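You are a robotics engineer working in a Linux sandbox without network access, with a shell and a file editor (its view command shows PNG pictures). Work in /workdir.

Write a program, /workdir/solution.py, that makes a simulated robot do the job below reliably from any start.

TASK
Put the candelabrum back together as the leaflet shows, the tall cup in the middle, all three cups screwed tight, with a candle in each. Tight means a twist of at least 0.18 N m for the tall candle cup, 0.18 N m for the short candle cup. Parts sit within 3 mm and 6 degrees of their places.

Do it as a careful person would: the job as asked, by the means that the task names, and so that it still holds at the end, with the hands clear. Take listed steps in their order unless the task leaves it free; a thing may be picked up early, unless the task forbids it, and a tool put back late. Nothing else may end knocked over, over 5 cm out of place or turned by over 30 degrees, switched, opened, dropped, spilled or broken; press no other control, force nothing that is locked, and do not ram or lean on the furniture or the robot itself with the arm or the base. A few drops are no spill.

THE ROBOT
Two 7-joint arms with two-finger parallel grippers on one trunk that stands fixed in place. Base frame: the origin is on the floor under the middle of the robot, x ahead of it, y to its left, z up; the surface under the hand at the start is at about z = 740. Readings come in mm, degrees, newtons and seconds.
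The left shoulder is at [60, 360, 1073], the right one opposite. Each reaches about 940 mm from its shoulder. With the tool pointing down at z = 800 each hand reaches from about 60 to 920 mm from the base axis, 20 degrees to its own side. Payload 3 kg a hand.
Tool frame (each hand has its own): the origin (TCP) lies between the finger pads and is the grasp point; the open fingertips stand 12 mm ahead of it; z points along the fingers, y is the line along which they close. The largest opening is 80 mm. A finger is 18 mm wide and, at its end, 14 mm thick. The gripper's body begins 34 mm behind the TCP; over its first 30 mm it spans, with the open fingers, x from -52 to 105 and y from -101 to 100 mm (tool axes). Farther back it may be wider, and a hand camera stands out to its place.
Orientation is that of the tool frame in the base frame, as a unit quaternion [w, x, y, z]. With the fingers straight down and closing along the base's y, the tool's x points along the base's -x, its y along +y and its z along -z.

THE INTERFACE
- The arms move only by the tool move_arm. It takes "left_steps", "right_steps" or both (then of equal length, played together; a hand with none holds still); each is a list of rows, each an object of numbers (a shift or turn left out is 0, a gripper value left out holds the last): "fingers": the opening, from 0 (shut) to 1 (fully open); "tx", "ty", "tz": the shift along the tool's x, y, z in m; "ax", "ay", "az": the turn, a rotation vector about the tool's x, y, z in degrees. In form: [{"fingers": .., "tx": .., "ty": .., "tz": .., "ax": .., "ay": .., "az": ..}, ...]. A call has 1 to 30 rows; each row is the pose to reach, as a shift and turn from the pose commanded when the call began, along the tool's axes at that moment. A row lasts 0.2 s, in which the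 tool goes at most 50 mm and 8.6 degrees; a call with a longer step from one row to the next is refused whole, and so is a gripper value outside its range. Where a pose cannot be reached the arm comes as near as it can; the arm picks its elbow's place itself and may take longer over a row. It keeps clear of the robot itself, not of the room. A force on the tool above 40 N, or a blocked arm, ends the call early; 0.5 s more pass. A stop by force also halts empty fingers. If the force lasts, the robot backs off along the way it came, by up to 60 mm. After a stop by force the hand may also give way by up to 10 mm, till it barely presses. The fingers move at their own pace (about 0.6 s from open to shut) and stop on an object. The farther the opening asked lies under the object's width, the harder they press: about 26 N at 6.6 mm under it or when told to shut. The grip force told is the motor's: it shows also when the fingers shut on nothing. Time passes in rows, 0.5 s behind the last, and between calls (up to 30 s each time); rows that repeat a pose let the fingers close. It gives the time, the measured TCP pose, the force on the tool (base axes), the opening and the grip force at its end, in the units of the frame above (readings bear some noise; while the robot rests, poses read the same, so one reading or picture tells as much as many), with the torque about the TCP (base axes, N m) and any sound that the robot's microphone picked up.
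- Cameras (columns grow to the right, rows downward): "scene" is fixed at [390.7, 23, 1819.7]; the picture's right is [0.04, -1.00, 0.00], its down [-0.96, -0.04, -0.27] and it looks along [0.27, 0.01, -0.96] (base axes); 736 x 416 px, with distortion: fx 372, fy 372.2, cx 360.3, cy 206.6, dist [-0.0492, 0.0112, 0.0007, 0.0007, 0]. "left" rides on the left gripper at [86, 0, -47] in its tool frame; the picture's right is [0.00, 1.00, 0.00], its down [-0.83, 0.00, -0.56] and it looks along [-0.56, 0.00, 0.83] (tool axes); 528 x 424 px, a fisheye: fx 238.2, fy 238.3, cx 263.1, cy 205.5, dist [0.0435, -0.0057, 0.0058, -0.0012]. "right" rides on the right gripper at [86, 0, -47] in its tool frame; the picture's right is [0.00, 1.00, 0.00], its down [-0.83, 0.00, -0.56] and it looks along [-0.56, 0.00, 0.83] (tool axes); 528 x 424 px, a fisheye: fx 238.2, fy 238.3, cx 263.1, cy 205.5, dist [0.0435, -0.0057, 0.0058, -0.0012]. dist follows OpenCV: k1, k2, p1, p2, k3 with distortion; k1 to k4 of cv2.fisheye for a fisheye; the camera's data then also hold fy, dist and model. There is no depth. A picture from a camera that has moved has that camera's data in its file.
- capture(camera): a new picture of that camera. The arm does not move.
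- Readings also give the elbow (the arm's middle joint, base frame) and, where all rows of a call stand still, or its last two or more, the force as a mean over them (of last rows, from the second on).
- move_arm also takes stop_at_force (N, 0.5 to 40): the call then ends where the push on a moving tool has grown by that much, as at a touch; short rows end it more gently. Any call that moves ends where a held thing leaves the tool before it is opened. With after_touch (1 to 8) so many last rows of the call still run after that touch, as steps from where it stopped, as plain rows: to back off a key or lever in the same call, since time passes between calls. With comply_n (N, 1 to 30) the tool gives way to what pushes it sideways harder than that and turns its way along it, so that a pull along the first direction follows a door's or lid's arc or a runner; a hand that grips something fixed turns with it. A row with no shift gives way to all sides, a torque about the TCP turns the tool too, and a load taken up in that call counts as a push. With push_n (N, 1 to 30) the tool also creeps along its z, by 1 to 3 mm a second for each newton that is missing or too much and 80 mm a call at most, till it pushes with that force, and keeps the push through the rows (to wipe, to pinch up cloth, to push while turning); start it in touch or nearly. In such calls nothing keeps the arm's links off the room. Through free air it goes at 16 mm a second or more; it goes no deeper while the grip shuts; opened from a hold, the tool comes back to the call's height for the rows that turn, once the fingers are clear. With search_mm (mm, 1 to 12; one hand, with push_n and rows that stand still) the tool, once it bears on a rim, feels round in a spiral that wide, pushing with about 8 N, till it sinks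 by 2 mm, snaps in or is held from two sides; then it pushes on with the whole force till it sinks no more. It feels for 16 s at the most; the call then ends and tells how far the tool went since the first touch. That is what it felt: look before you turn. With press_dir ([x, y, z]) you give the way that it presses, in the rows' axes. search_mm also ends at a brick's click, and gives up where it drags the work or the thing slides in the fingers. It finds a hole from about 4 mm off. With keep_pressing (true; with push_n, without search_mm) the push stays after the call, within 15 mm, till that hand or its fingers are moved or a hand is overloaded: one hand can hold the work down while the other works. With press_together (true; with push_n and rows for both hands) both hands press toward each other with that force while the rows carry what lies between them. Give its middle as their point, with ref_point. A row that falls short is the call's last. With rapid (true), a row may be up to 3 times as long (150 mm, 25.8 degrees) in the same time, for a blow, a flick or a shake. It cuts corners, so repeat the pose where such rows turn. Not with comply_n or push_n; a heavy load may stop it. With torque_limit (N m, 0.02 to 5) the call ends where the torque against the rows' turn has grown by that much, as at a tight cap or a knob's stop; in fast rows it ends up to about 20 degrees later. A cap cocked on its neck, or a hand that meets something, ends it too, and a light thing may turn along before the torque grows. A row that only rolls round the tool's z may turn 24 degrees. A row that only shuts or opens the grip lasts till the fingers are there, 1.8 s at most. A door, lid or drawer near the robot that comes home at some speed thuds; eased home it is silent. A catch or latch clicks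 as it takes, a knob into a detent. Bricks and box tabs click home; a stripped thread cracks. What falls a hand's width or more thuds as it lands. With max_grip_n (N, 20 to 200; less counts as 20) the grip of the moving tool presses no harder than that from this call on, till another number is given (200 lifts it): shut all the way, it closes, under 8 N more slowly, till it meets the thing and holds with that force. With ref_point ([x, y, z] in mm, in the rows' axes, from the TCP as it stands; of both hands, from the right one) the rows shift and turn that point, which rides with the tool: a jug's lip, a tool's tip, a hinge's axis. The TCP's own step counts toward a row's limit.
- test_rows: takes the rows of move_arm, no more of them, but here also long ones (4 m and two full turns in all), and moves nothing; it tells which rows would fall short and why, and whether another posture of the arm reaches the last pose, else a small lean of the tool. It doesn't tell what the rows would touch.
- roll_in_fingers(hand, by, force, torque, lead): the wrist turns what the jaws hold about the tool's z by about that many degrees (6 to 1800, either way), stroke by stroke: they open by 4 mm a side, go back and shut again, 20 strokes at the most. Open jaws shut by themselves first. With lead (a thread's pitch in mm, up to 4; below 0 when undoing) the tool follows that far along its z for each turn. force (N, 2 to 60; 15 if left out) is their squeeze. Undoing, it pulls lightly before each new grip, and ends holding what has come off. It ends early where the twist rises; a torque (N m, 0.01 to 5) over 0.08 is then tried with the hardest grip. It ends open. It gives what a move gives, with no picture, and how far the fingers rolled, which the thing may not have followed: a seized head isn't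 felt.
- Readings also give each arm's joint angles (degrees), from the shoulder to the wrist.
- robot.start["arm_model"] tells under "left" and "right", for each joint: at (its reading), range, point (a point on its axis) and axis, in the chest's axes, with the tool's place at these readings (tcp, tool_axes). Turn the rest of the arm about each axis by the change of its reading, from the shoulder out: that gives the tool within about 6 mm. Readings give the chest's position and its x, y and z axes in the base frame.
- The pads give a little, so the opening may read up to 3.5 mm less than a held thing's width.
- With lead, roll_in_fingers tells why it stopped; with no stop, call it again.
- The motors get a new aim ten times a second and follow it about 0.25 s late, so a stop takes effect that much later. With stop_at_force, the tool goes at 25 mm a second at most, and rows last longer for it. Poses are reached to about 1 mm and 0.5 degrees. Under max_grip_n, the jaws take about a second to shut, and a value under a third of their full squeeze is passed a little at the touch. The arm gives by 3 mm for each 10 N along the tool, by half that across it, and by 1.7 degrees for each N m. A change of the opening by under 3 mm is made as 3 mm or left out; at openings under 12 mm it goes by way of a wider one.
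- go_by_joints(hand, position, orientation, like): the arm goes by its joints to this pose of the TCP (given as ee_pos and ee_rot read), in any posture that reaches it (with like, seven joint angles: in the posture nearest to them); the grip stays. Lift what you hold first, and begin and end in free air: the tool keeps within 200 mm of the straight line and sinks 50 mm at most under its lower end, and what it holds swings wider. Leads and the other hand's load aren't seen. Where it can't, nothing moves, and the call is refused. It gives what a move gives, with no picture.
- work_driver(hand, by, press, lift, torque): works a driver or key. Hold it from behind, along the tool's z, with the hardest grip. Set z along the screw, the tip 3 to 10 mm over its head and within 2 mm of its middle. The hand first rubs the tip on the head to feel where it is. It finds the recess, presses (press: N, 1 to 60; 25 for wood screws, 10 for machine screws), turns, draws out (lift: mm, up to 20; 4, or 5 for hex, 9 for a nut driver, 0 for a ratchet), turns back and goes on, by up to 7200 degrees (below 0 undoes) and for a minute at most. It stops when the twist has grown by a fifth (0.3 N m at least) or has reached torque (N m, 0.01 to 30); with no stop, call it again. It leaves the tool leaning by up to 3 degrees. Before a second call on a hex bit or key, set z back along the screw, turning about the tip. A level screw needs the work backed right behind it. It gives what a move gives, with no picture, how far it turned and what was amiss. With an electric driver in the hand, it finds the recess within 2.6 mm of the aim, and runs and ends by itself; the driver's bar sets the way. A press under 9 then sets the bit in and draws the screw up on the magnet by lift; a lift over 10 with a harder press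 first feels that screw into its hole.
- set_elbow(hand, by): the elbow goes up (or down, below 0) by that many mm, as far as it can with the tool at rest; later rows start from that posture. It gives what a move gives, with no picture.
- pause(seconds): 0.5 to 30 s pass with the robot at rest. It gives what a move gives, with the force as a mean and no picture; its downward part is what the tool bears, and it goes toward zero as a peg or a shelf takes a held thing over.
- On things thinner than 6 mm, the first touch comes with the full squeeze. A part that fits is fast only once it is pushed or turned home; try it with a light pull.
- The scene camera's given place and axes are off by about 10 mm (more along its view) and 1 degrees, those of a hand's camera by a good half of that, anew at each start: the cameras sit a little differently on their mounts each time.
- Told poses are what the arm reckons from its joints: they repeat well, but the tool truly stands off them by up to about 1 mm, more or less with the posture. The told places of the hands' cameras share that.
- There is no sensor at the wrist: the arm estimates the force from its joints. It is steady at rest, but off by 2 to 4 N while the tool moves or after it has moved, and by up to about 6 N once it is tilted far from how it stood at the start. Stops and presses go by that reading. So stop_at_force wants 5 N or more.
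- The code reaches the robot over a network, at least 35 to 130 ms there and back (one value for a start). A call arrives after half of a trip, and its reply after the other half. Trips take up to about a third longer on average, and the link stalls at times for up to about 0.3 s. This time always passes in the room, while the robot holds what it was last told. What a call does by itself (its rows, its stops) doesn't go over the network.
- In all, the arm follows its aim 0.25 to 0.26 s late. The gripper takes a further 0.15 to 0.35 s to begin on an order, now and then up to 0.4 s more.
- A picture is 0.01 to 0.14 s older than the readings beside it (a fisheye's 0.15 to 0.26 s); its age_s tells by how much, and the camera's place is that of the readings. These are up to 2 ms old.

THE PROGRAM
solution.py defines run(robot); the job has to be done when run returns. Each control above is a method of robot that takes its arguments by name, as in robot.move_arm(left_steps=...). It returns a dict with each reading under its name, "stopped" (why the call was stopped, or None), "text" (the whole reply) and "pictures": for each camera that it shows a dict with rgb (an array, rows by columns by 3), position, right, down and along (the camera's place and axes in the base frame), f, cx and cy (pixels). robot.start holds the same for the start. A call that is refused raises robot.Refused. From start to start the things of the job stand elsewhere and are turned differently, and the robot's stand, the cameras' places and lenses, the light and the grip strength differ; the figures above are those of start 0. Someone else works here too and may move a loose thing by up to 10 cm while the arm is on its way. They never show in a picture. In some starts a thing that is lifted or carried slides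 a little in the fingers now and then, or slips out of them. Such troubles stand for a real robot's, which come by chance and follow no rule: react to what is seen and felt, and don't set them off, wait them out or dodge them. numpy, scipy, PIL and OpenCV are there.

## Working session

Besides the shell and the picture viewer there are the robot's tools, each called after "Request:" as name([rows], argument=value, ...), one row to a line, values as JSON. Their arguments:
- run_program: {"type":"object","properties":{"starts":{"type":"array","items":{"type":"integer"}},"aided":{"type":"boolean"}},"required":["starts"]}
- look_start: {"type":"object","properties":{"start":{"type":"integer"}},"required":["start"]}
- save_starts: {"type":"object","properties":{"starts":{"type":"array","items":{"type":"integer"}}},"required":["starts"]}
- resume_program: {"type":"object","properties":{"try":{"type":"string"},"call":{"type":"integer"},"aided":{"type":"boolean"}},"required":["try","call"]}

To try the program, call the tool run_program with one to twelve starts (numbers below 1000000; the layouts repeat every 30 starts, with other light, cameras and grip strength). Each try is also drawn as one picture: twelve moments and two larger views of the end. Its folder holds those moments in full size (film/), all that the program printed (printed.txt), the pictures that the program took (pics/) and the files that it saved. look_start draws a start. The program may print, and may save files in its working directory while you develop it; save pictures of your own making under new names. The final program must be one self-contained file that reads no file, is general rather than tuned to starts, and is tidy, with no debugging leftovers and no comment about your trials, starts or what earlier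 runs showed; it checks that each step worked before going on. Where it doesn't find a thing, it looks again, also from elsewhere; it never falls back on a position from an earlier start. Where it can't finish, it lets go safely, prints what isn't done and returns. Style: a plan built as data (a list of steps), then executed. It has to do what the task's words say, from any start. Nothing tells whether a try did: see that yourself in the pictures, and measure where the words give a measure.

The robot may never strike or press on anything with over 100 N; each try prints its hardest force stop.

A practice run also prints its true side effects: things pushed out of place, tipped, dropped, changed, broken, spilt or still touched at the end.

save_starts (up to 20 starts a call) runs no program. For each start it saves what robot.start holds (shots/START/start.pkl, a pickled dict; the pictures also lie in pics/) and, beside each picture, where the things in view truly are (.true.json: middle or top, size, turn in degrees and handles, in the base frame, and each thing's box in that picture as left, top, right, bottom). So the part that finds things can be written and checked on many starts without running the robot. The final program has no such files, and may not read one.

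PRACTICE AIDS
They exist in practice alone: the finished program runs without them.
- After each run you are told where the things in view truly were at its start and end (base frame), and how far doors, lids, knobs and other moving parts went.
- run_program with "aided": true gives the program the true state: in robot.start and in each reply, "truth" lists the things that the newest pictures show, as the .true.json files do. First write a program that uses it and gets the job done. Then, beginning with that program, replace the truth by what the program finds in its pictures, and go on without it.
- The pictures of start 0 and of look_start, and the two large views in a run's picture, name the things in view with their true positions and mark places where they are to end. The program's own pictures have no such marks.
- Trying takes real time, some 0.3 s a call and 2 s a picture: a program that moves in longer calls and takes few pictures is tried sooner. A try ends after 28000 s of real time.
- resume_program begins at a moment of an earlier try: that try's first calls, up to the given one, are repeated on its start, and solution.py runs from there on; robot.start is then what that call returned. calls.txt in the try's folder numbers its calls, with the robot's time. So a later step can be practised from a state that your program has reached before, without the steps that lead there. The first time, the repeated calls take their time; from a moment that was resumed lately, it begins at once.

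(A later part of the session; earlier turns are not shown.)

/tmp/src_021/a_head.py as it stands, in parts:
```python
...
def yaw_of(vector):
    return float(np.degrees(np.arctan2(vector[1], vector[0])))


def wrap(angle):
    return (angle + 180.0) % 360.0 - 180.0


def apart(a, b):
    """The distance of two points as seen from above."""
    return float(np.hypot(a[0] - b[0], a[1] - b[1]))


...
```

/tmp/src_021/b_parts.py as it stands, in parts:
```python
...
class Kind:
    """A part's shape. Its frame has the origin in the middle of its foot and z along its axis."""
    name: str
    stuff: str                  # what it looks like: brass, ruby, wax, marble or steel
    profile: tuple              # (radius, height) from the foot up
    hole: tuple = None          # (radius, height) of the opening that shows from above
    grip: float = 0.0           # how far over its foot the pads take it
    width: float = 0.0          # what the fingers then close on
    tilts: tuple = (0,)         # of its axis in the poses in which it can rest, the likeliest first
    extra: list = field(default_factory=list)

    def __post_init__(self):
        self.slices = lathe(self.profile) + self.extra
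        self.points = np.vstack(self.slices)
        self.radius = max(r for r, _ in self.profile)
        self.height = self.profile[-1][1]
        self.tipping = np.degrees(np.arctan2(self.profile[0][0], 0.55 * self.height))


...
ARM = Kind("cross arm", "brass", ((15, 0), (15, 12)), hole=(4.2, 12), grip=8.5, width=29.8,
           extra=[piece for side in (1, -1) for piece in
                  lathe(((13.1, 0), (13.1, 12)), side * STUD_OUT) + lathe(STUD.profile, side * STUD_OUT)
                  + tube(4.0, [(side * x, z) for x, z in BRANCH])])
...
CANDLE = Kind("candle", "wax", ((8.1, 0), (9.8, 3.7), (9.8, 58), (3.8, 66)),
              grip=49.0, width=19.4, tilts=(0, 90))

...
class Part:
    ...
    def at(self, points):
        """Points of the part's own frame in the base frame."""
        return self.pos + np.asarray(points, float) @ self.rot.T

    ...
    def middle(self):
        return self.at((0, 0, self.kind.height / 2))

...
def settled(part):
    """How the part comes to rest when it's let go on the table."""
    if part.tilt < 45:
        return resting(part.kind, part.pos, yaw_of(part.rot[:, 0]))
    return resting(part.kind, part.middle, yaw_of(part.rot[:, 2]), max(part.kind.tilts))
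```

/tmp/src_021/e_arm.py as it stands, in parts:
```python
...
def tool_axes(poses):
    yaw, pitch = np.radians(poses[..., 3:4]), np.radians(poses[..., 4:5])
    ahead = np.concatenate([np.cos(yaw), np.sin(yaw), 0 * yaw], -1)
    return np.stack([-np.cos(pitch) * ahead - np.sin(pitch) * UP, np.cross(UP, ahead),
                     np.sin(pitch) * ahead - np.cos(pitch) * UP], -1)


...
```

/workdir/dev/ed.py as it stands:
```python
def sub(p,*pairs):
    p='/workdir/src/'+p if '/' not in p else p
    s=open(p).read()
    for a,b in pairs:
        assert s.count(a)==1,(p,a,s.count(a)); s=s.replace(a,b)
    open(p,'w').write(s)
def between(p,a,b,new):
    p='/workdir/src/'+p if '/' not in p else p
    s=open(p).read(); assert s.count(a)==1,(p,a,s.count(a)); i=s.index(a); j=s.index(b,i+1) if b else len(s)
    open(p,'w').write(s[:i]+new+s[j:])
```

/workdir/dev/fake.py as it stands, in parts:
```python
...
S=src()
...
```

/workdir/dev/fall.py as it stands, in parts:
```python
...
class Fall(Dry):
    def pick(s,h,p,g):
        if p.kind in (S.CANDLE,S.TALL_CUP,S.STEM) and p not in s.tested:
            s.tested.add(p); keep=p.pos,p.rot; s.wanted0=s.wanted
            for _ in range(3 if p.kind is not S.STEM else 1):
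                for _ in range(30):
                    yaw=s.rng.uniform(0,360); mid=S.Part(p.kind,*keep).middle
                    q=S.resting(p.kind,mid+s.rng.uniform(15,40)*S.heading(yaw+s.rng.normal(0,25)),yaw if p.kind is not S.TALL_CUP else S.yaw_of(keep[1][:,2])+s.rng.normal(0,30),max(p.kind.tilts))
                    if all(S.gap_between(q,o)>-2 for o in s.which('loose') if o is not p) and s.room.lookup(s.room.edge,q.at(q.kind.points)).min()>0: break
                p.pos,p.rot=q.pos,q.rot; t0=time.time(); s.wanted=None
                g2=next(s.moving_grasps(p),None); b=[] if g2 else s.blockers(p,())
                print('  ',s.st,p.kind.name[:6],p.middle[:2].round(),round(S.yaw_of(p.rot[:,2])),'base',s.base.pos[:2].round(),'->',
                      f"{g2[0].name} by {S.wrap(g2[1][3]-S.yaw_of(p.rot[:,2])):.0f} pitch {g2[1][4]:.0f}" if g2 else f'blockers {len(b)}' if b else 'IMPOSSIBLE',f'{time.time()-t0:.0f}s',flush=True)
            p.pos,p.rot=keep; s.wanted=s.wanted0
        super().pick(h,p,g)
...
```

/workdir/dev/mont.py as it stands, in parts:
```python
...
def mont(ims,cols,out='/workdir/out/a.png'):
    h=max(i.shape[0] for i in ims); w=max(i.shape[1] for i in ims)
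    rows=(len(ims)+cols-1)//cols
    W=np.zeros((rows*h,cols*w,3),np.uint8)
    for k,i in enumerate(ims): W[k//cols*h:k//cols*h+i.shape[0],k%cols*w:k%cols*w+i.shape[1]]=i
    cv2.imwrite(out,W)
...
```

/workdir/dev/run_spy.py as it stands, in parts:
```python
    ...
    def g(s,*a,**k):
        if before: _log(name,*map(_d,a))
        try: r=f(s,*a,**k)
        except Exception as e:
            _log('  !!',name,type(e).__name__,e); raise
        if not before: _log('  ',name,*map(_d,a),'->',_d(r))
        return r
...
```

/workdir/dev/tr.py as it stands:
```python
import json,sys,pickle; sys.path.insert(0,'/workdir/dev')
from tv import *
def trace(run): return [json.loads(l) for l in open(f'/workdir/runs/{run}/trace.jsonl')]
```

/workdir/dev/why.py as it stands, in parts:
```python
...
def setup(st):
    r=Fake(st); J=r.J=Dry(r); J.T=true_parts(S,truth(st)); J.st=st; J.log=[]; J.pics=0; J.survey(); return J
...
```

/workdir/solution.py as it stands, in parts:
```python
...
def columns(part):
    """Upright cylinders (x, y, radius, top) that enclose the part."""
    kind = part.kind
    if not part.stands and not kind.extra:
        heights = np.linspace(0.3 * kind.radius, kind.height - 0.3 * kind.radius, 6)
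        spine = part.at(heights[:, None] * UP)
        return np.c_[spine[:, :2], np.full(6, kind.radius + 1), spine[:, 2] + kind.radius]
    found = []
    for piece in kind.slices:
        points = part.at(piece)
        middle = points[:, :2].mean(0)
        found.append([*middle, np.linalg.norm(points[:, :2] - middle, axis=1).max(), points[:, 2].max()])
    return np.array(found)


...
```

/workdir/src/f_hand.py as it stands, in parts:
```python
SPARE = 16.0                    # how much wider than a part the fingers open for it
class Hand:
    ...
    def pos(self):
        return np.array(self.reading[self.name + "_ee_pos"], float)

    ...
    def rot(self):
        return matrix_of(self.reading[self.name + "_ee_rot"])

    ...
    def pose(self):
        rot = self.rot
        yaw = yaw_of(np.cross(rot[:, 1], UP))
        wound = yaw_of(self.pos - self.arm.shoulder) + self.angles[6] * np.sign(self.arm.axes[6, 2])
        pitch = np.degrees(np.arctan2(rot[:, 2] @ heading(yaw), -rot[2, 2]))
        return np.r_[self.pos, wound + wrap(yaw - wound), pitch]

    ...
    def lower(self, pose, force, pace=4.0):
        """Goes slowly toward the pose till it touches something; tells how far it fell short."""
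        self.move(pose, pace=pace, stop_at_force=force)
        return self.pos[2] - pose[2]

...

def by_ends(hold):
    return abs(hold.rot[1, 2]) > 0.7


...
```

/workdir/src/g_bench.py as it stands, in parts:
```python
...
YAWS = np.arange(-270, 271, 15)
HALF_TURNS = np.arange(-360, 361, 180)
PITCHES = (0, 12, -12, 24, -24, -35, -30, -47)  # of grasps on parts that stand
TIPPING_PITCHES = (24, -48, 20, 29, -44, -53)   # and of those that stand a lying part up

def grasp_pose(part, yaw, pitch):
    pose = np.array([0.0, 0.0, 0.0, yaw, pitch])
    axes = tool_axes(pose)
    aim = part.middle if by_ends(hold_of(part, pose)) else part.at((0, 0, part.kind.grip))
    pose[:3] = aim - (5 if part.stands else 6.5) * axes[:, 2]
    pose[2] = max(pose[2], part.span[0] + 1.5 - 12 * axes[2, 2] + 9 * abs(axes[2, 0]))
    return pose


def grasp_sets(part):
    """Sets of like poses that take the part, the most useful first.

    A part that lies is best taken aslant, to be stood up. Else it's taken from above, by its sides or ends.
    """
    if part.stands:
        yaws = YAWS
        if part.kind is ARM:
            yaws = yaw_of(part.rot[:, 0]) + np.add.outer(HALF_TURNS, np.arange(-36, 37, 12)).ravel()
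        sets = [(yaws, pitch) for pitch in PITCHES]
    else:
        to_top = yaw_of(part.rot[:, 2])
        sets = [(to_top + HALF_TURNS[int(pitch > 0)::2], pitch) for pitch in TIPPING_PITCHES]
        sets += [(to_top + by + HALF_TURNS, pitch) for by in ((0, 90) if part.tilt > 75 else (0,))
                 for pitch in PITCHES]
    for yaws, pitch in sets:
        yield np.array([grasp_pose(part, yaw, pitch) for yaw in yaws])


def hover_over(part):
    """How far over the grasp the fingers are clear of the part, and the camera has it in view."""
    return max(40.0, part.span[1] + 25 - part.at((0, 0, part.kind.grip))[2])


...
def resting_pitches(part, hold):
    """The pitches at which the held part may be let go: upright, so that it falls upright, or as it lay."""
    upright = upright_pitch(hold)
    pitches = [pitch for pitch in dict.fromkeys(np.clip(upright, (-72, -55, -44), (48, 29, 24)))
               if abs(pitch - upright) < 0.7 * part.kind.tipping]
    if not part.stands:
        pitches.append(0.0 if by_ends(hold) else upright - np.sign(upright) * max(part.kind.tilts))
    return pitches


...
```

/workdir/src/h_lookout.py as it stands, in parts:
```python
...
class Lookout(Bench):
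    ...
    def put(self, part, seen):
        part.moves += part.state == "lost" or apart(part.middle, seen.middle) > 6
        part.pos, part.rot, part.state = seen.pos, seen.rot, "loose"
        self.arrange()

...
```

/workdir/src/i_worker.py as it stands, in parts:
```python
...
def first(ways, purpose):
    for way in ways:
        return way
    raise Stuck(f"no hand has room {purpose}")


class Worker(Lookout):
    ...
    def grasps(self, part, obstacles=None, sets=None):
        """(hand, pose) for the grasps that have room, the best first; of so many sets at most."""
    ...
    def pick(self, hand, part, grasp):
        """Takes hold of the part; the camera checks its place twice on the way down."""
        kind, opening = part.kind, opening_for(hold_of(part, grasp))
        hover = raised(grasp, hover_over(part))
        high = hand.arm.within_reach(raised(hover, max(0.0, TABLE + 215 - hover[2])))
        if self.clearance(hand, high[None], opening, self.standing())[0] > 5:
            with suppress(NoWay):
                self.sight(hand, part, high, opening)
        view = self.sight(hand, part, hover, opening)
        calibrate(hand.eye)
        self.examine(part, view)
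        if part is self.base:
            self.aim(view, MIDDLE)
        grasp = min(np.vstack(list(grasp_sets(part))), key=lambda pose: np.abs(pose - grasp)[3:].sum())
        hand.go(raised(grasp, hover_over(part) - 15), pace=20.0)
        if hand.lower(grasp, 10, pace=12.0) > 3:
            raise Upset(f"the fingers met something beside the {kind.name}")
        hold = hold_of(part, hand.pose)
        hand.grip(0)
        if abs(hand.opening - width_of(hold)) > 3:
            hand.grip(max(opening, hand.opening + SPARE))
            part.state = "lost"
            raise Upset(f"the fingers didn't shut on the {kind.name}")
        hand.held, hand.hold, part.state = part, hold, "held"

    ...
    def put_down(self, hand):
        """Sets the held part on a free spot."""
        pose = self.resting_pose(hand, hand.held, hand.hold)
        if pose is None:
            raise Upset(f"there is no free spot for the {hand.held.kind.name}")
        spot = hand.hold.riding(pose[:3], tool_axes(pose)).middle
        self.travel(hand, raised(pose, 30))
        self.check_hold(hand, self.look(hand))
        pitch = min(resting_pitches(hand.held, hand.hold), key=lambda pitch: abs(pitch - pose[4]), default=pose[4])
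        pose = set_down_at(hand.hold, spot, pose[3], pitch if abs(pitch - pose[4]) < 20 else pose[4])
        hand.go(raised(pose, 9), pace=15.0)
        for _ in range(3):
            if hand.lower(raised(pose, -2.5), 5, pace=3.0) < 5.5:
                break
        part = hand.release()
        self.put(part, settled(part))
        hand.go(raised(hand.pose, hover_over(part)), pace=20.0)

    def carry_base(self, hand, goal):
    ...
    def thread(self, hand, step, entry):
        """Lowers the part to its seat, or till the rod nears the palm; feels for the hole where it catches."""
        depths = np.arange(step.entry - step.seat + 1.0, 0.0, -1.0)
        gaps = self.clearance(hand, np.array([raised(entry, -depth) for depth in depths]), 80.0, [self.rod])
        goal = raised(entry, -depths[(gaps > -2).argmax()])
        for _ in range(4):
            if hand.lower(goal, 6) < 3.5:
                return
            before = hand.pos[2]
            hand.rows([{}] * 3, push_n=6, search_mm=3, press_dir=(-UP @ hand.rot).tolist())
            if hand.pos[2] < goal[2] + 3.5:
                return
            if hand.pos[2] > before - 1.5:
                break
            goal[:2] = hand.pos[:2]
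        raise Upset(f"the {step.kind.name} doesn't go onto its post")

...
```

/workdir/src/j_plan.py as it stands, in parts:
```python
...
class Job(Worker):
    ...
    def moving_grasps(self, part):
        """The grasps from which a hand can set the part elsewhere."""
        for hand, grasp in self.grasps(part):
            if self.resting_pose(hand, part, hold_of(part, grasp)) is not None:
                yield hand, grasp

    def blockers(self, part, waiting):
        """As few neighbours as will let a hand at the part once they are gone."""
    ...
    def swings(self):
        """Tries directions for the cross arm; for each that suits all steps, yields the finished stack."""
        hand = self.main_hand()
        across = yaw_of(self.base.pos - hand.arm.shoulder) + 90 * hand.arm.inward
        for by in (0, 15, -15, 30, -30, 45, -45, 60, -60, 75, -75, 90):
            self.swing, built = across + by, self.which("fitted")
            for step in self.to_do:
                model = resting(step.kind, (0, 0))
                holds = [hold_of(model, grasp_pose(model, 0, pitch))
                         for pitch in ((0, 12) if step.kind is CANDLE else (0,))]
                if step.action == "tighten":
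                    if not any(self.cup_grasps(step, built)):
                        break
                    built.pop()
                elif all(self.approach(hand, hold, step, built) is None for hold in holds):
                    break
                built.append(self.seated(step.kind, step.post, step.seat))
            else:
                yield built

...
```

```bash
cd /workdir; sleep 500; wc -l out/fall_a.txt; grep -E "IMPOSS|Error" out/fall_a.txt; grep -c blockers out/fall_a.txt; pgrep -f fall.py | wc -l
```

```text
401 out/fall_a.txt
   3 candle [854. 296.] -16 base [672. 250.] -> IMPOSSIBLE 1s
   3 candle [826. 283.] -109 base [672. 250.] -> IMPOSSIBLE 1s
   3 candle [854. 296.] -10 base [672. 250.] -> IMPOSSIBLE 1s
   3 candle [898. -82.] -25 base [672. 250.] -> IMPOSSIBLE 1s
   3 candle [882. -38.] 79 base [672. 250.] -> IMPOSSIBLE 1s
   3 candle [ 902. -103.] -87 base [672. 250.] -> IMPOSSIBLE 1s
   1 candle [456. 165.] 73 base [508. 293.] -> IMPOSSIBLE 2s
   4 tall c [584. 120.] 35 base [643. 221.] -> IMPOSSIBLE 1s
   4 tall c [571. 139.] 61 base [643. 221.] -> IMPOSSIBLE 1s
   1 candle [ 786. -225.] -129 base [508. 293.] -> IMPOSSIBLE 1s
   4 candle [777.   9.] 64 base [643. 221.] -> IMPOSSIBLE 1s
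   4 candle [766.  18.] 78 base [643. 221.] -> IMPOSSIBLE 1s
   4 candle [ 901. -127.] 15 base [643. 221.] -> IMPOSSIBLE 1s
   2 candle [ 862. -188.] -174 base [660. 215.] -> IMPOSSIBLE 1s
   2 candle [ 897. -226.] -61 base [660. 215.] -> IMPOSSIBLE 1s
   5 candle [686. -54.] -38 base [583. 273.] -> IMPOSSIBLE 1s
   5 candle [ 799. -101.] 85 base [583. 273.] -> IMPOSSIBLE 1s
   9 candle [ 759. -233.] -145 base [455. 275.] -> IMPOSSIBLE 1s
   6 candle [826. 107.] -77 base [660. 215.] -> IMPOSSIBLE 1s
   7 candle [794.  43.] 54 base [588. 362.] -> IMPOSSIBLE 1s
   10 candle [661. 171.] -24 base [603.  79.] -> IMPOSSIBLE 1s
   10 candle [673. 175.] -53 base [603.  79.] -> IMPOSSIBLE 1s
   10 candle [819. -30.] -144 base [603.  79.] -> IMPOSSIBLE 1s
   10 candle [829. -35.] -132 base [603.  79.] -> IMPOSSIBLE 1s
   11 candle [907. 114.] -121 base [801. 252.] -> IMPOSSIBLE 1s
   11 candle [926. 100.] -76 base [801. 252.] -> IMPOSSIBLE 1s
   11 candle [922. 102.] -66 base [801. 252.] -> IMPOSSIBLE 1s
   8 candle [ 908. -159.] 19 base [619. 138.] -> IMPOSSIBLE 1s
   15 candle [799.  32.] -40 base [790. 165.] -> IMPOSSIBLE 1s
   13 candle [869. -27.] 151 base [584. 214.] -> IMPOSSIBLE 1s
   14 candle [815. 168.] -10 base [628. 184.] -> IMPOSSIBLE 1s
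   14 candle [821. 142.] -39 base [628. 184.] -> IMPOSSIBLE 1s
   14 candle [855. -86.] -46 base [628. 184.] -> IMPOSSIBLE 1s
   14 candle [867. -95.] -26 base [628. 184.] -> IMPOSSIBLE 2s
   18 tall c [615. 157.] -113 base [707. 179.] -> IMPOSSIBLE 1s
   18 candle [655. -46.] -98 base [707. 179.] -> IMPOSSIBLE 1s
   21 candle [865.  70.] 152 base [653. 171.] -> IMPOSSIBLE 1s
   21 candle [876.  40.] -117 base [653. 171.] -> IMPOSSIBLE 1s
   21 candle [884.  40.] -108 base [653. 171.] -> IMPOSSIBLE 1s
   21 tall c [759. 121.] 23 base [653. 171.] -> IMPOSSIBLE 1s
   21 candle [903. -69.] 99 base [653. 171.] -> IMPOSSIBLE 1s
   21 candle [ 931. -109.] -28 base [653. 171.] -> IMPOSSIBLE 1s
   21 candle [884. -60.] 145 base [653. 171.] -> IMPOSSIBLE 1s
   20 candle [ 893. -108.] -138 base [640. 350.] -> IMPOSSIBLE 1s
   20 candle [896. -95.] -81 base [640. 350.] -> IMPOSSIBLE 1s
   20 candle [902. -93.] -68 base [640. 350.] -> IMPOSSIBLE 1s
   24 candle [677.  54.] 15 base [721. 166.] -> IMPOSSIBLE 1s
   24 candle [682.  63.] 63 base [721. 166.] -> IMPOSSIBLE 1s
   25 fluted [887. 501.] 58 base [770. 110.] -> IMPOSSIBLE 1s
   27 candle [870. -62.] -127 base [392. 207.] -> IMPOSSIBLE 1s
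   28 candle [828.  27.] 122 base [610. 265.] -> IMPOSSIBLE 1s
   28 candle [868.   7.] -24 base [610. 265.] -> IMPOSSIBLE 1s
   28 candle [823.  10.] -118 base [610. 265.] -> IMPOSSIBLE 1s
   29 candle [818.  24.] 79 base [578. 169.] -> IMPOSSIBLE 1s
8
0
```

```bash
cd /workdir; python - <<'E'
s=open('dev/fall.py').read()
s=s.replace("            p.pos,p.rot=keep;","                if not g2 and not b: pickle.dump((s.st,s.parts.index(p),[(q.pos,q.rot,q.state) for q in s.parts],s.swing),open(f'/workdir/out/fall/{s.st}_{s.parts.index(p)}_{int(p.pos[0])}.pkl','wb'))\n            p.pos,p.rot=keep;")
open('dev/fall.py','w').write(s)
E
mkdir -p out/fall; cat > dev/refall.py <<'E'
import sys; sys.path.insert(0,'/workdir/dev')
from top import *
def load(f):
    st,i,P,sw=pickle.load(open(f,'rb')); J=setup(st); J.swing=sw
    for q,(a,b,c) in zip(J.parts,P): q.pos,q.rot,q.state=a,b,c
    return J,J.parts[i]
if __name__=='__main__':
  for f in sys.argv[1:]:
    J,p=load(f); t0=time.time(); g=next(J.moving_grasps(p),None); b=[] if g else J.blockers(p,())
    print(f[-16:],p.kind.name[:6],p.middle[:2].round(),f"{g[0].name} by {S.wrap(g[1][3]-S.yaw_of(p.rot[:,2])):.0f} pitch {g[1][4]:.0f}" if g else f'blockers {len(b)}' if b else 'IMPOSSIBLE',f'{time.time()-t0:.0f}s',flush=True)
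E
(echo 1 2 3 4 5 6 7 8 9 10 11 13 14 15 18 20 21 24 25 27 28 29 | xargs -P2 -n2 /tmp/py dev/fall.py > out/fall_b.txt 2>&1 &) ; sleep 570; ls out/fall | wc -l
```

```text
33
```

```bash
cd /workdir; sleep 240; pgrep -f fall.py | wc -l; ls out/fall | wc -l; cat > /tmp/e1.py <<'E'
from ed import *
between('f_hand.py','def by_ends',None,'''def askew(hold):
    """The angle between the held part's axis and the faces of the fingers."""
    return np.degrees(np.arcsin(min(1.0, abs(hold.rot[1, 2]))))


def by_ends(hold):
    return askew(hold) > 60


def width_of(hold):
    """The opening at which the fingers meet the part."""
    angle = np.radians(askew(hold))
    return hold.kind.height if by_ends(hold) else (hold.kind.width + 18 * np.sin(angle)) / np.cos(angle)


def opening_for(hold):
    return min(80.0, width_of(hold) + SPARE)


def hold_of(part, pose):
    """The part in the tool frame once the fingers have shut on it at this pose, and centred it."""
    axes = tool_axes(pose)
    hold = replace(part, pos=(part.pos - pose[:3]) @ axes, rot=axes.T @ part.rot, state="held")
    hold.pos[1] -= (hold.middle if by_ends(hold) else hold.at((0, 0, part.kind.grip)))[1]
    return hold


''')
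between('g_bench.py','def grasp_sets','def hover_over','''def grasp_sets(part):
    """Sets of like poses that take the part, the most useful first.

    A part that lies is best taken aslant, to be stood up. Else it's taken from above to be laid
    elsewhere: by its sides, by its ends or askew.
    """
    if part.stands:
        yaws = YAWS
        if part.kind is ARM:
            yaws = yaw_of(part.rot[:, 0]) + np.add.outer(HALF_TURNS, np.arange(-36, 37, 12))
        sets = [(yaws, pitch) for pitch in PITCHES]
    else:
        to_top = yaw_of(part.rot[:, 2])
        sets = [(to_top + HALF_TURNS[int(pitch > 0)::2], pitch) for pitch in TIPPING_PITCHES]
        turned = ([0], [90], [18, -18], [36, -36]) if part.tilt > 75 else ([0],)
        sets += [(to_top + np.add.outer(HALF_TURNS, by), pitch) for by in turned for pitch in PITCHES]
    for yaws, pitch in sets:
        yield np.array([grasp_pose(part, yaw, pitch) for yaw in yaws.ravel()])


''')
sub('g_bench.py',("               if abs(pitch - upright) < 0.7 * part.kind.tipping]","               if abs(pitch - upright) < 0.7 * part.kind.tipping and askew(hold) < 10]"))
sub('i_worker.py',("        if abs(hand.opening - width_of(hold)) > 3:","        if not (width_of(hold) if by_ends(hold) else kind.width) - 3 <= hand.opening <= width_of(hold) + 3:"),
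("        self.put(part, settled(part))\n","        self.put(part, settled(part))\n        part.tumbled = not part.stands\n"))
E
/tmp/py /tmp/e1.py; ls out/fall/* | xargs -P2 -n6 /tmp/py dev/refall.py > out/refall.txt; sort out/refall.txt
```

```text
2
50
all/1_13_446.pkl candle [456. 165.] IMPOSSIBLE 3s
all/1_15_806.pkl candle [ 786. -225.] right by -144 pitch 0 1s
all/25_2_876.pkl fluted [887. 501.] IMPOSSIBLE 2s
all/2_13_881.pkl candle [ 897. -226.] right by -144 pitch -30 1s
all/2_13_895.pkl candle [ 862. -188.] right by -144 pitch 12 1s
all/3_13_821.pkl candle [854. 296.] IMPOSSIBLE 2s
all/3_13_836.pkl candle [826. 283.] IMPOSSIBLE 2s
all/3_15_867.pkl candle [898. -82.] IMPOSSIBLE 1s
all/3_15_875.pkl candle [882. -38.] IMPOSSIBLE 1s
all/3_15_900.pkl candle [ 902. -103.] IMPOSSIBLE 1s
all/4_10_560.pkl tall c [571. 139.] right by -36 pitch 24 2s
all/4_10_566.pkl tall c [584. 120.] IMPOSSIBLE 3s
all/4_13_759.pkl candle [766.  18.] left by -18 pitch 12 3s
all/4_13_762.pkl candle [777.   9.] left by -18 pitch 12 2s
all/4_15_869.pkl candle [ 901. -127.] IMPOSSIBLE 1s
all/5_14_660.pkl candle [686. -54.] left by 36 pitch 0 2s
all/5_15_796.pkl candle [ 799. -101.] right by -144 pitch 0 1s
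all/6_13_819.pkl candle [826. 107.] left by 18 pitch 12 3s
all/7_13_774.pkl candle [794.  43.] IMPOSSIBLE 2s
all/8_15_876.pkl candle [ 908. -159.] IMPOSSIBLE 1s
all/9_15_786.pkl candle [ 759. -233.] IMPOSSIBLE 2s
ll/10_14_631.pkl candle [661. 171.] IMPOSSIBLE 4s
ll/10_14_653.pkl candle [673. 175.] IMPOSSIBLE 4s
ll/10_15_845.pkl candle [819. -30.] right by 144 pitch 12 4s
ll/10_15_850.pkl candle [829. -35.] right by 144 pitch 12 3s
ll/11_14_908.pkl candle [922. 102.] IMPOSSIBLE 1s
ll/11_14_917.pkl candle [926. 100.] IMPOSSIBLE 1s
ll/11_14_923.pkl candle [907. 114.] IMPOSSIBLE 2s
ll/13_13_897.pkl candle [869. -27.] right by 36 pitch -30 3s
ll/14_13_782.pkl candle [815. 168.] IMPOSSIBLE 3s
ll/14_13_795.pkl candle [821. 142.] IMPOSSIBLE 3s
ll/14_15_831.pkl candle [855. -86.] right by -144 pitch -24 1s
ll/14_15_837.pkl candle [867. -95.] right by -162 pitch -35 1s
ll/15_14_773.pkl candle [799.  32.] IMPOSSIBLE 2s
ll/18_10_623.pkl tall c [615. 157.] left by -18 pitch -24 2s
ll/18_14_659.pkl candle [655. -46.] IMPOSSIBLE 3s
ll/20_15_889.pkl candle [902. -93.] IMPOSSIBLE 1s
ll/20_15_890.pkl candle [896. -95.] IMPOSSIBLE 1s
ll/20_15_917.pkl candle [ 893. -108.] right by -18 pitch -24 1s
ll/21_10_738.pkl tall c [759. 121.] left by 162 pitch 12 1s
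ll/21_13_891.pkl candle [876.  40.] IMPOSSIBLE 1s
ll/21_13_894.pkl candle [884.  40.] IMPOSSIBLE 1s
ll/21_15_902.pkl candle [ 931. -109.] IMPOSSIBLE 1s
ll/21_15_908.pkl candle [903. -69.] IMPOSSIBLE 1s
ll/21_15_910.pkl candle [884. -60.] right by 36 pitch -30 1s
ll/24_15_645.pkl candle [677.  54.] IMPOSSIBLE 3s
ll/24_15_667.pkl candle [682.  63.] IMPOSSIBLE 3s
ll/27_15_889.pkl candle [870. -62.] right by 144 pitch 24 1s
ll/28_14_838.pkl candle [823.  10.] IMPOSSIBLE 2s
ll/28_14_845.pkl candle [828.  27.] IMPOSSIBLE 2s
```

```bash
cd /workdir; cat > /tmp/t1.py <<'E'
from refall import *
for f in sys.argv[1:]:
    J,p=load('/workdir/out/fall/'+f); res=[]
    if p.kind is not S.CANDLE: continue
    for grip in (12,33,56):
        S.CANDLE.grip=grip
        g=next(J.grasps(p),None); res.append(f"{g[0].name[0]} by {S.wrap(g[1][3]-S.yaw_of(p.rot[:,2])):.0f} pitch {g[1][4]:.0f}" if g else '-')
    S.CANDLE.grip=49
    print(f,p.middle[:2].round(),bool(next(J.grasps(p),None)),res,flush=True)
E
grep IMPOSS out/refall.txt | sed -E 's/^.*\/([0-9_]+.pkl).*/\1/' > /tmp/imp; cat /tmp/imp | xargs -P2 -n8 /tmp/py /tmp/t1.py | sort; cat > /tmp/t2.py <<'E'
from refall import *
ims=[]
for f in sys.argv[1:]:
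    J,p=load('/workdir/out/fall/'+f); ims.append(top(J,z=0.45,marks=[p.middle]))
mont(ims,3)
E
/tmp/py /tmp/t2.py 1_13_446.pkl 3_13_821.pkl 3_15_875.pkl 7_13_774.pkl 9_15_786.pkl 14_13_782.pkl 18_14_659.pkl 21_13_891.pkl 28_14_838.pkl
```

```text
10_14_631.pkl [661. 171.] False ['l by 144 pitch -47', '-', '-']
10_14_653.pkl [673. 175.] False ['l by -18 pitch 24', '-', '-']
11_14_908.pkl [922. 102.] False ['-', '-', '-']
11_14_917.pkl [926. 100.] False ['-', '-', '-']
11_14_923.pkl [907. 114.] False ['-', '-', '-']
14_13_782.pkl [815. 168.] False ['l by 36 pitch -12', '-', '-']
14_13_795.pkl [821. 142.] False ['l by 0 pitch 0', 'l by 18 pitch 0', '-']
15_14_773.pkl [799.  32.] False ['-', '-', '-']
18_14_659.pkl [655. -46.] False ['-', '-', '-']
1_13_446.pkl [456. 165.] False ['r by 0 pitch 12', 'r by 0 pitch 24', '-']
20_15_889.pkl [902. -93.] False ['-', '-', '-']
20_15_890.pkl [896. -95.] False ['-', '-', '-']
21_13_891.pkl [876.  40.] False ['-', '-', '-']
21_13_894.pkl [884.  40.] False ['-', '-', '-']
21_15_902.pkl [ 931. -109.] False ['-', '-', '-']
21_15_908.pkl [903. -69.] False ['-', '-', '-']
24_15_645.pkl [677.  54.] False ['-', '-', '-']
24_15_667.pkl [682.  63.] False ['r by 0 pitch 24', '-', '-']
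28_14_838.pkl [823.  10.] False ['l by -36 pitch -30', '-', '-']
28_14_845.pkl [828.  27.] False ['l by 36 pitch -24', 'l by 36 pitch -24', '-']
3_13_821.pkl [854. 296.] False ['-', '-', '-']
3_13_836.pkl [826. 283.] False ['-', 'l by -162 pitch -47', '-']
3_15_867.pkl [898. -82.] False ['r by -144 pitch -30', '-', '-']
3_15_875.pkl [882. -38.] False ['-', '-', '-']
3_15_900.pkl [ 902. -103.] False ['-', '-', '-']
4_15_869.pkl [ 901. -127.] False ['r by 0 pitch 24', 'r by -180 pitch -35', '-']
7_13_774.pkl [794.  43.] False ['l by 0 pitch 12', 'l by -36 pitch 12', '-']
8_15_876.pkl [ 908. -159.] False ['r by -180 pitch -24', 'r by -180 pitch -30', '-']
9_15_786.pkl [ 759. -233.] False ['-', 'r by -144 pitch 0', '-']
```

View /workdir/out/a.png

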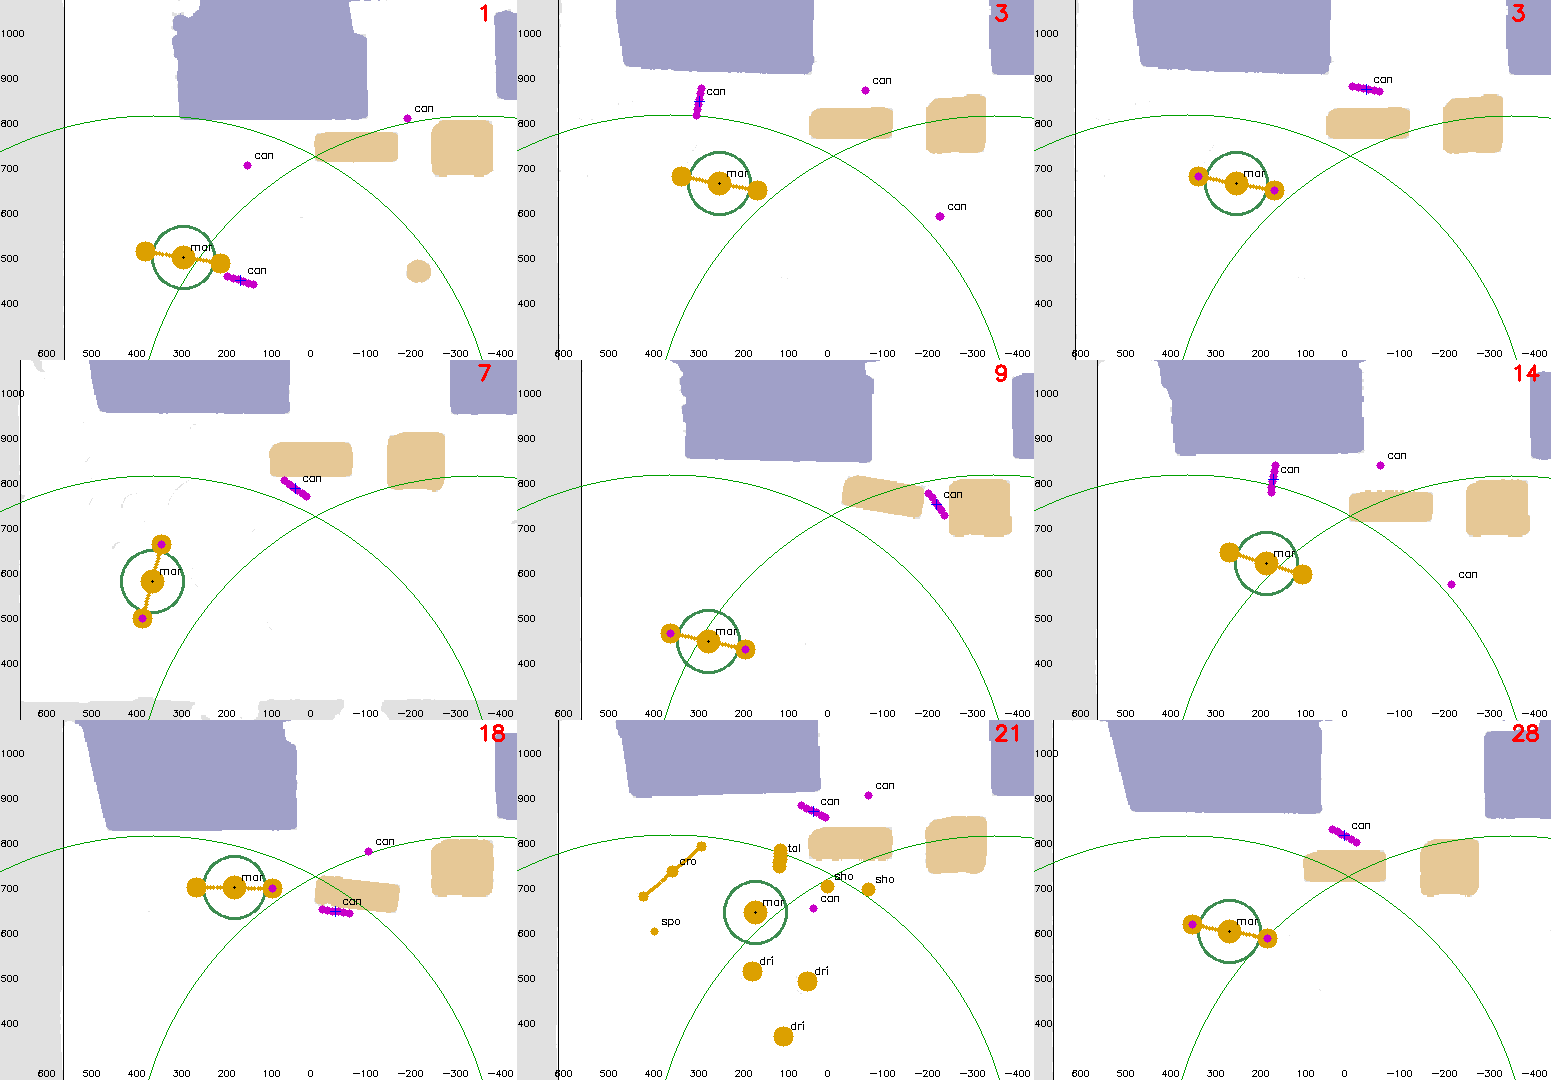

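```bash
cd /workdir; cat > /tmp/e1.py <<'E'
from ed import *
sub('b_parts.py',("    extra: list = field(default_factory=list)\n","    other_grips: tuple = ()     # where else the pads can take it when it lies\n    extra: list = field(default_factory=list)\n"),
("              grip=49.0, width=19.4, tilts=(0, 90))","              grip=49.0, width=19.4, tilts=(0, 90), other_grips=(15.0, 32.0))"))
sub('f_hand.py',("    hold.pos[1] -= (hold.middle if by_ends(hold) else hold.at((0, 0, part.kind.grip)))[1]\n",
"    gripped = hold.middle if by_ends(hold) else hold.at((0, 0, -hold.pos @ hold.rot[:, 2]))\n    hold.pos[1] -= gripped[1]\n"))
sub('g_bench.py',("def grasp_pose(part, yaw, pitch):","def grasp_pose(part, yaw, pitch, grip):"),
("part.at((0, 0, part.kind.grip))\n    pose[:3]","part.at((0, 0, grip))\n    pose[:3]"),
('''    if part.stands:
        yaws = YAWS
''','''    kind = part.kind
    if part.stands:
        yaws = YAWS
'''),("        if part.kind is ARM:\n            yaws = yaw_of","        if kind is ARM:\n            yaws = yaw_of"),
("sets = [(yaws, pitch) for pitch in PITCHES]","sets = [(yaws, pitch, kind.grip) for pitch in PITCHES]"),
("[int(pitch > 0)::2], pitch) for pitch","[int(pitch > 0)::2], pitch, kind.grip) for pitch"),
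('''        sets += [(to_top + np.add.outer(HALF_TURNS, by), pitch) for by in turned for pitch in PITCHES]
    for yaws, pitch in sets:
        yield np.array([grasp_pose(part, yaw, pitch) for yaw in yaws.ravel()])
''','''        sets += [(to_top + np.add.outer(HALF_TURNS, by), pitch, grip)
                 for by in turned for grip in (kind.grip, *kind.other_grips) for pitch in PITCHES]
    for yaws, pitch, grip in sets:
        yield np.array([grasp_pose(part, yaw, pitch, grip) for yaw in yaws.ravel()])
'''))
sub('i_worker.py',("np.abs(pose - grasp)[3:].sum()","np.abs(pose - grasp).sum()"),
('''        for _ in range(4):
            if hand.lower(goal, 6) < 3.5:
                return
''','''        stalls = 0
        for _ in range(5):
            if hand.lower(goal, 6) < 3.5:
                return
'''),('''            if hand.pos[2] > before - 1.5:
                break
''','''            stalls += hand.pos[2] > before - 1.5
            if stalls > 1:
                break
'''))
sub('j_plan.py',("grasp_pose(model, 0, pitch))","grasp_pose(model, 0, pitch, step.kind.grip))"))
E
/tmp/py /tmp/e1.py; ls out/fall/* | xargs -P2 -n6 /tmp/py dev/refall.py > out/refall.txt; grep -c IMPOSS out/refall.txt; wc -l out/refall.txt; sort -t' ' -k1 out/refall.txt | awk '{print $NF}' | sort -n | tail -3; python dev/build.py; awk 'length>110' solution.py | wc -l; awk 'length>100' solution.py | wc -l; python -m pyflakes solution.py 2>&1 | head
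```

```text
19
51 out/refall.txt
6s
7s
13s
23
100
python3.13: No module named pyflakes
```

```bash
cd /workdir; cat > dev/moved.py <<'E'
import sys; sys.path.insert(0,'/workdir/dev')
from rv import *
import os
for run in sorted(os.listdir('/workdir/runs')):
    if not os.path.exists(f'/workdir/runs/{run}/trace.jsonl') or run<(sys.argv[1] if sys.argv[1:] else '009'): continue
    prev=None
    for r in trace(run):
        if 't' not in r or not r.get('truth'): continue
        if prev:
            for t in r['truth']:
                same=[u for u in prev['truth'] if u['name']==t['name']]; now=[u for u in r['truth'] if u['name']==t['name']]
                if not same or t['name'] not in K or len(same)!=len(now): continue
                u=min(same,key=lambda u:S.apart(u['centre'],t['centre'])); d=S.apart(u['centre'],t['centre'])
                dist=lambda r,t:min(np.linalg.norm(np.array(r[h+'_ee_pos'])-t['centre']) for h in S.HANDS)
                if 6<d<110 and t['centre'][2]==u['centre'][2] and min(dist(prev,u),dist(r,t))>35 and t['centre'][2]<835 and (t['name']=='marble base' or t['centre'][2]<780):
                    print(run,r['n'],t['name'],u['centre'],t['centre'],f"t {prev['t']}-{r['t']} dist {dist(prev,u):.0f}->{dist(r,u):.0f} moved {d:.0f}")
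        prev=r
E
/tmp/py dev/moved.py; ls runs/*/trace.jsonl | wc -l
```

```text
013_start5 31 bell foot [687.0, 533.0, 750.0] [742.0, 535.0, 750.0] t 72.3-74.2 dist 205->44 moved 55
017_start13 31 bell foot [383.0, 139.0, 750.0] [420.0, 91.0, 750.0] t 77.4-79.5 dist 205->44 moved 61
017_start13 33 bell foot [420.0, 91.0, 750.0] [444.0, 61.0, 750.0] t 79.5-81.4 dist 74->115 moved 38
021_start54 346 drip pan [487.0, -159.0, 745.0] [483.0, -107.0, 745.0] t 697.3-699.1 dist 209->48 moved 52
021_start54 348 drip pan [483.0, -107.0, 745.0] [479.0, -59.0, 745.0] t 699.1-700.7 dist 71->117 moved 48
31
```

```bash
cd /workdir; ls; ls runs | tail -20; wc -l src/*.py solution.py; cat dev/dry.sh
```

```text
dev
out
pics
runs
shots
solution.py
src
start0
018_start17
018_start18
018_start19
018_start21
018_start22
018_start23
018_start24
018_start28
018_start4
018_start6
018_start8
019_start19
020_start35
020_start41
020_start49
020_start56
021_start32
021_start33
021_start37
021_start54
    91 src/a_head.py
   147 src/b_parts.py
   435 src/c_vision.py
    63 src/d_room.py
   139 src/e_arm.py
   141 src/f_hand.py
   208 src/g_bench.py
   288 src/h_lookout.py
   275 src/i_worker.py
   246 src/j_plan.py
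  2033 solution.py
  4066 total
#!/bin/bash
# usage: dry.sh starts...  (two processes)
export OMP_NUM_THREADS=1; cd /workdir
printf '%s\n' "$@" | xargs -P2 -I{} sh -c 'timeout 400 python dev/fake.py {} > out/dry_{}.txt 2>&1 || echo "{} TIMEOUT/ERR" >> out/dry_{}.txt'
for s in "$@"; do uniq -c out/dry_$s.txt | sed 's/^ *1 //' | cut -c1-260 | tail -${N:-7}; done
```

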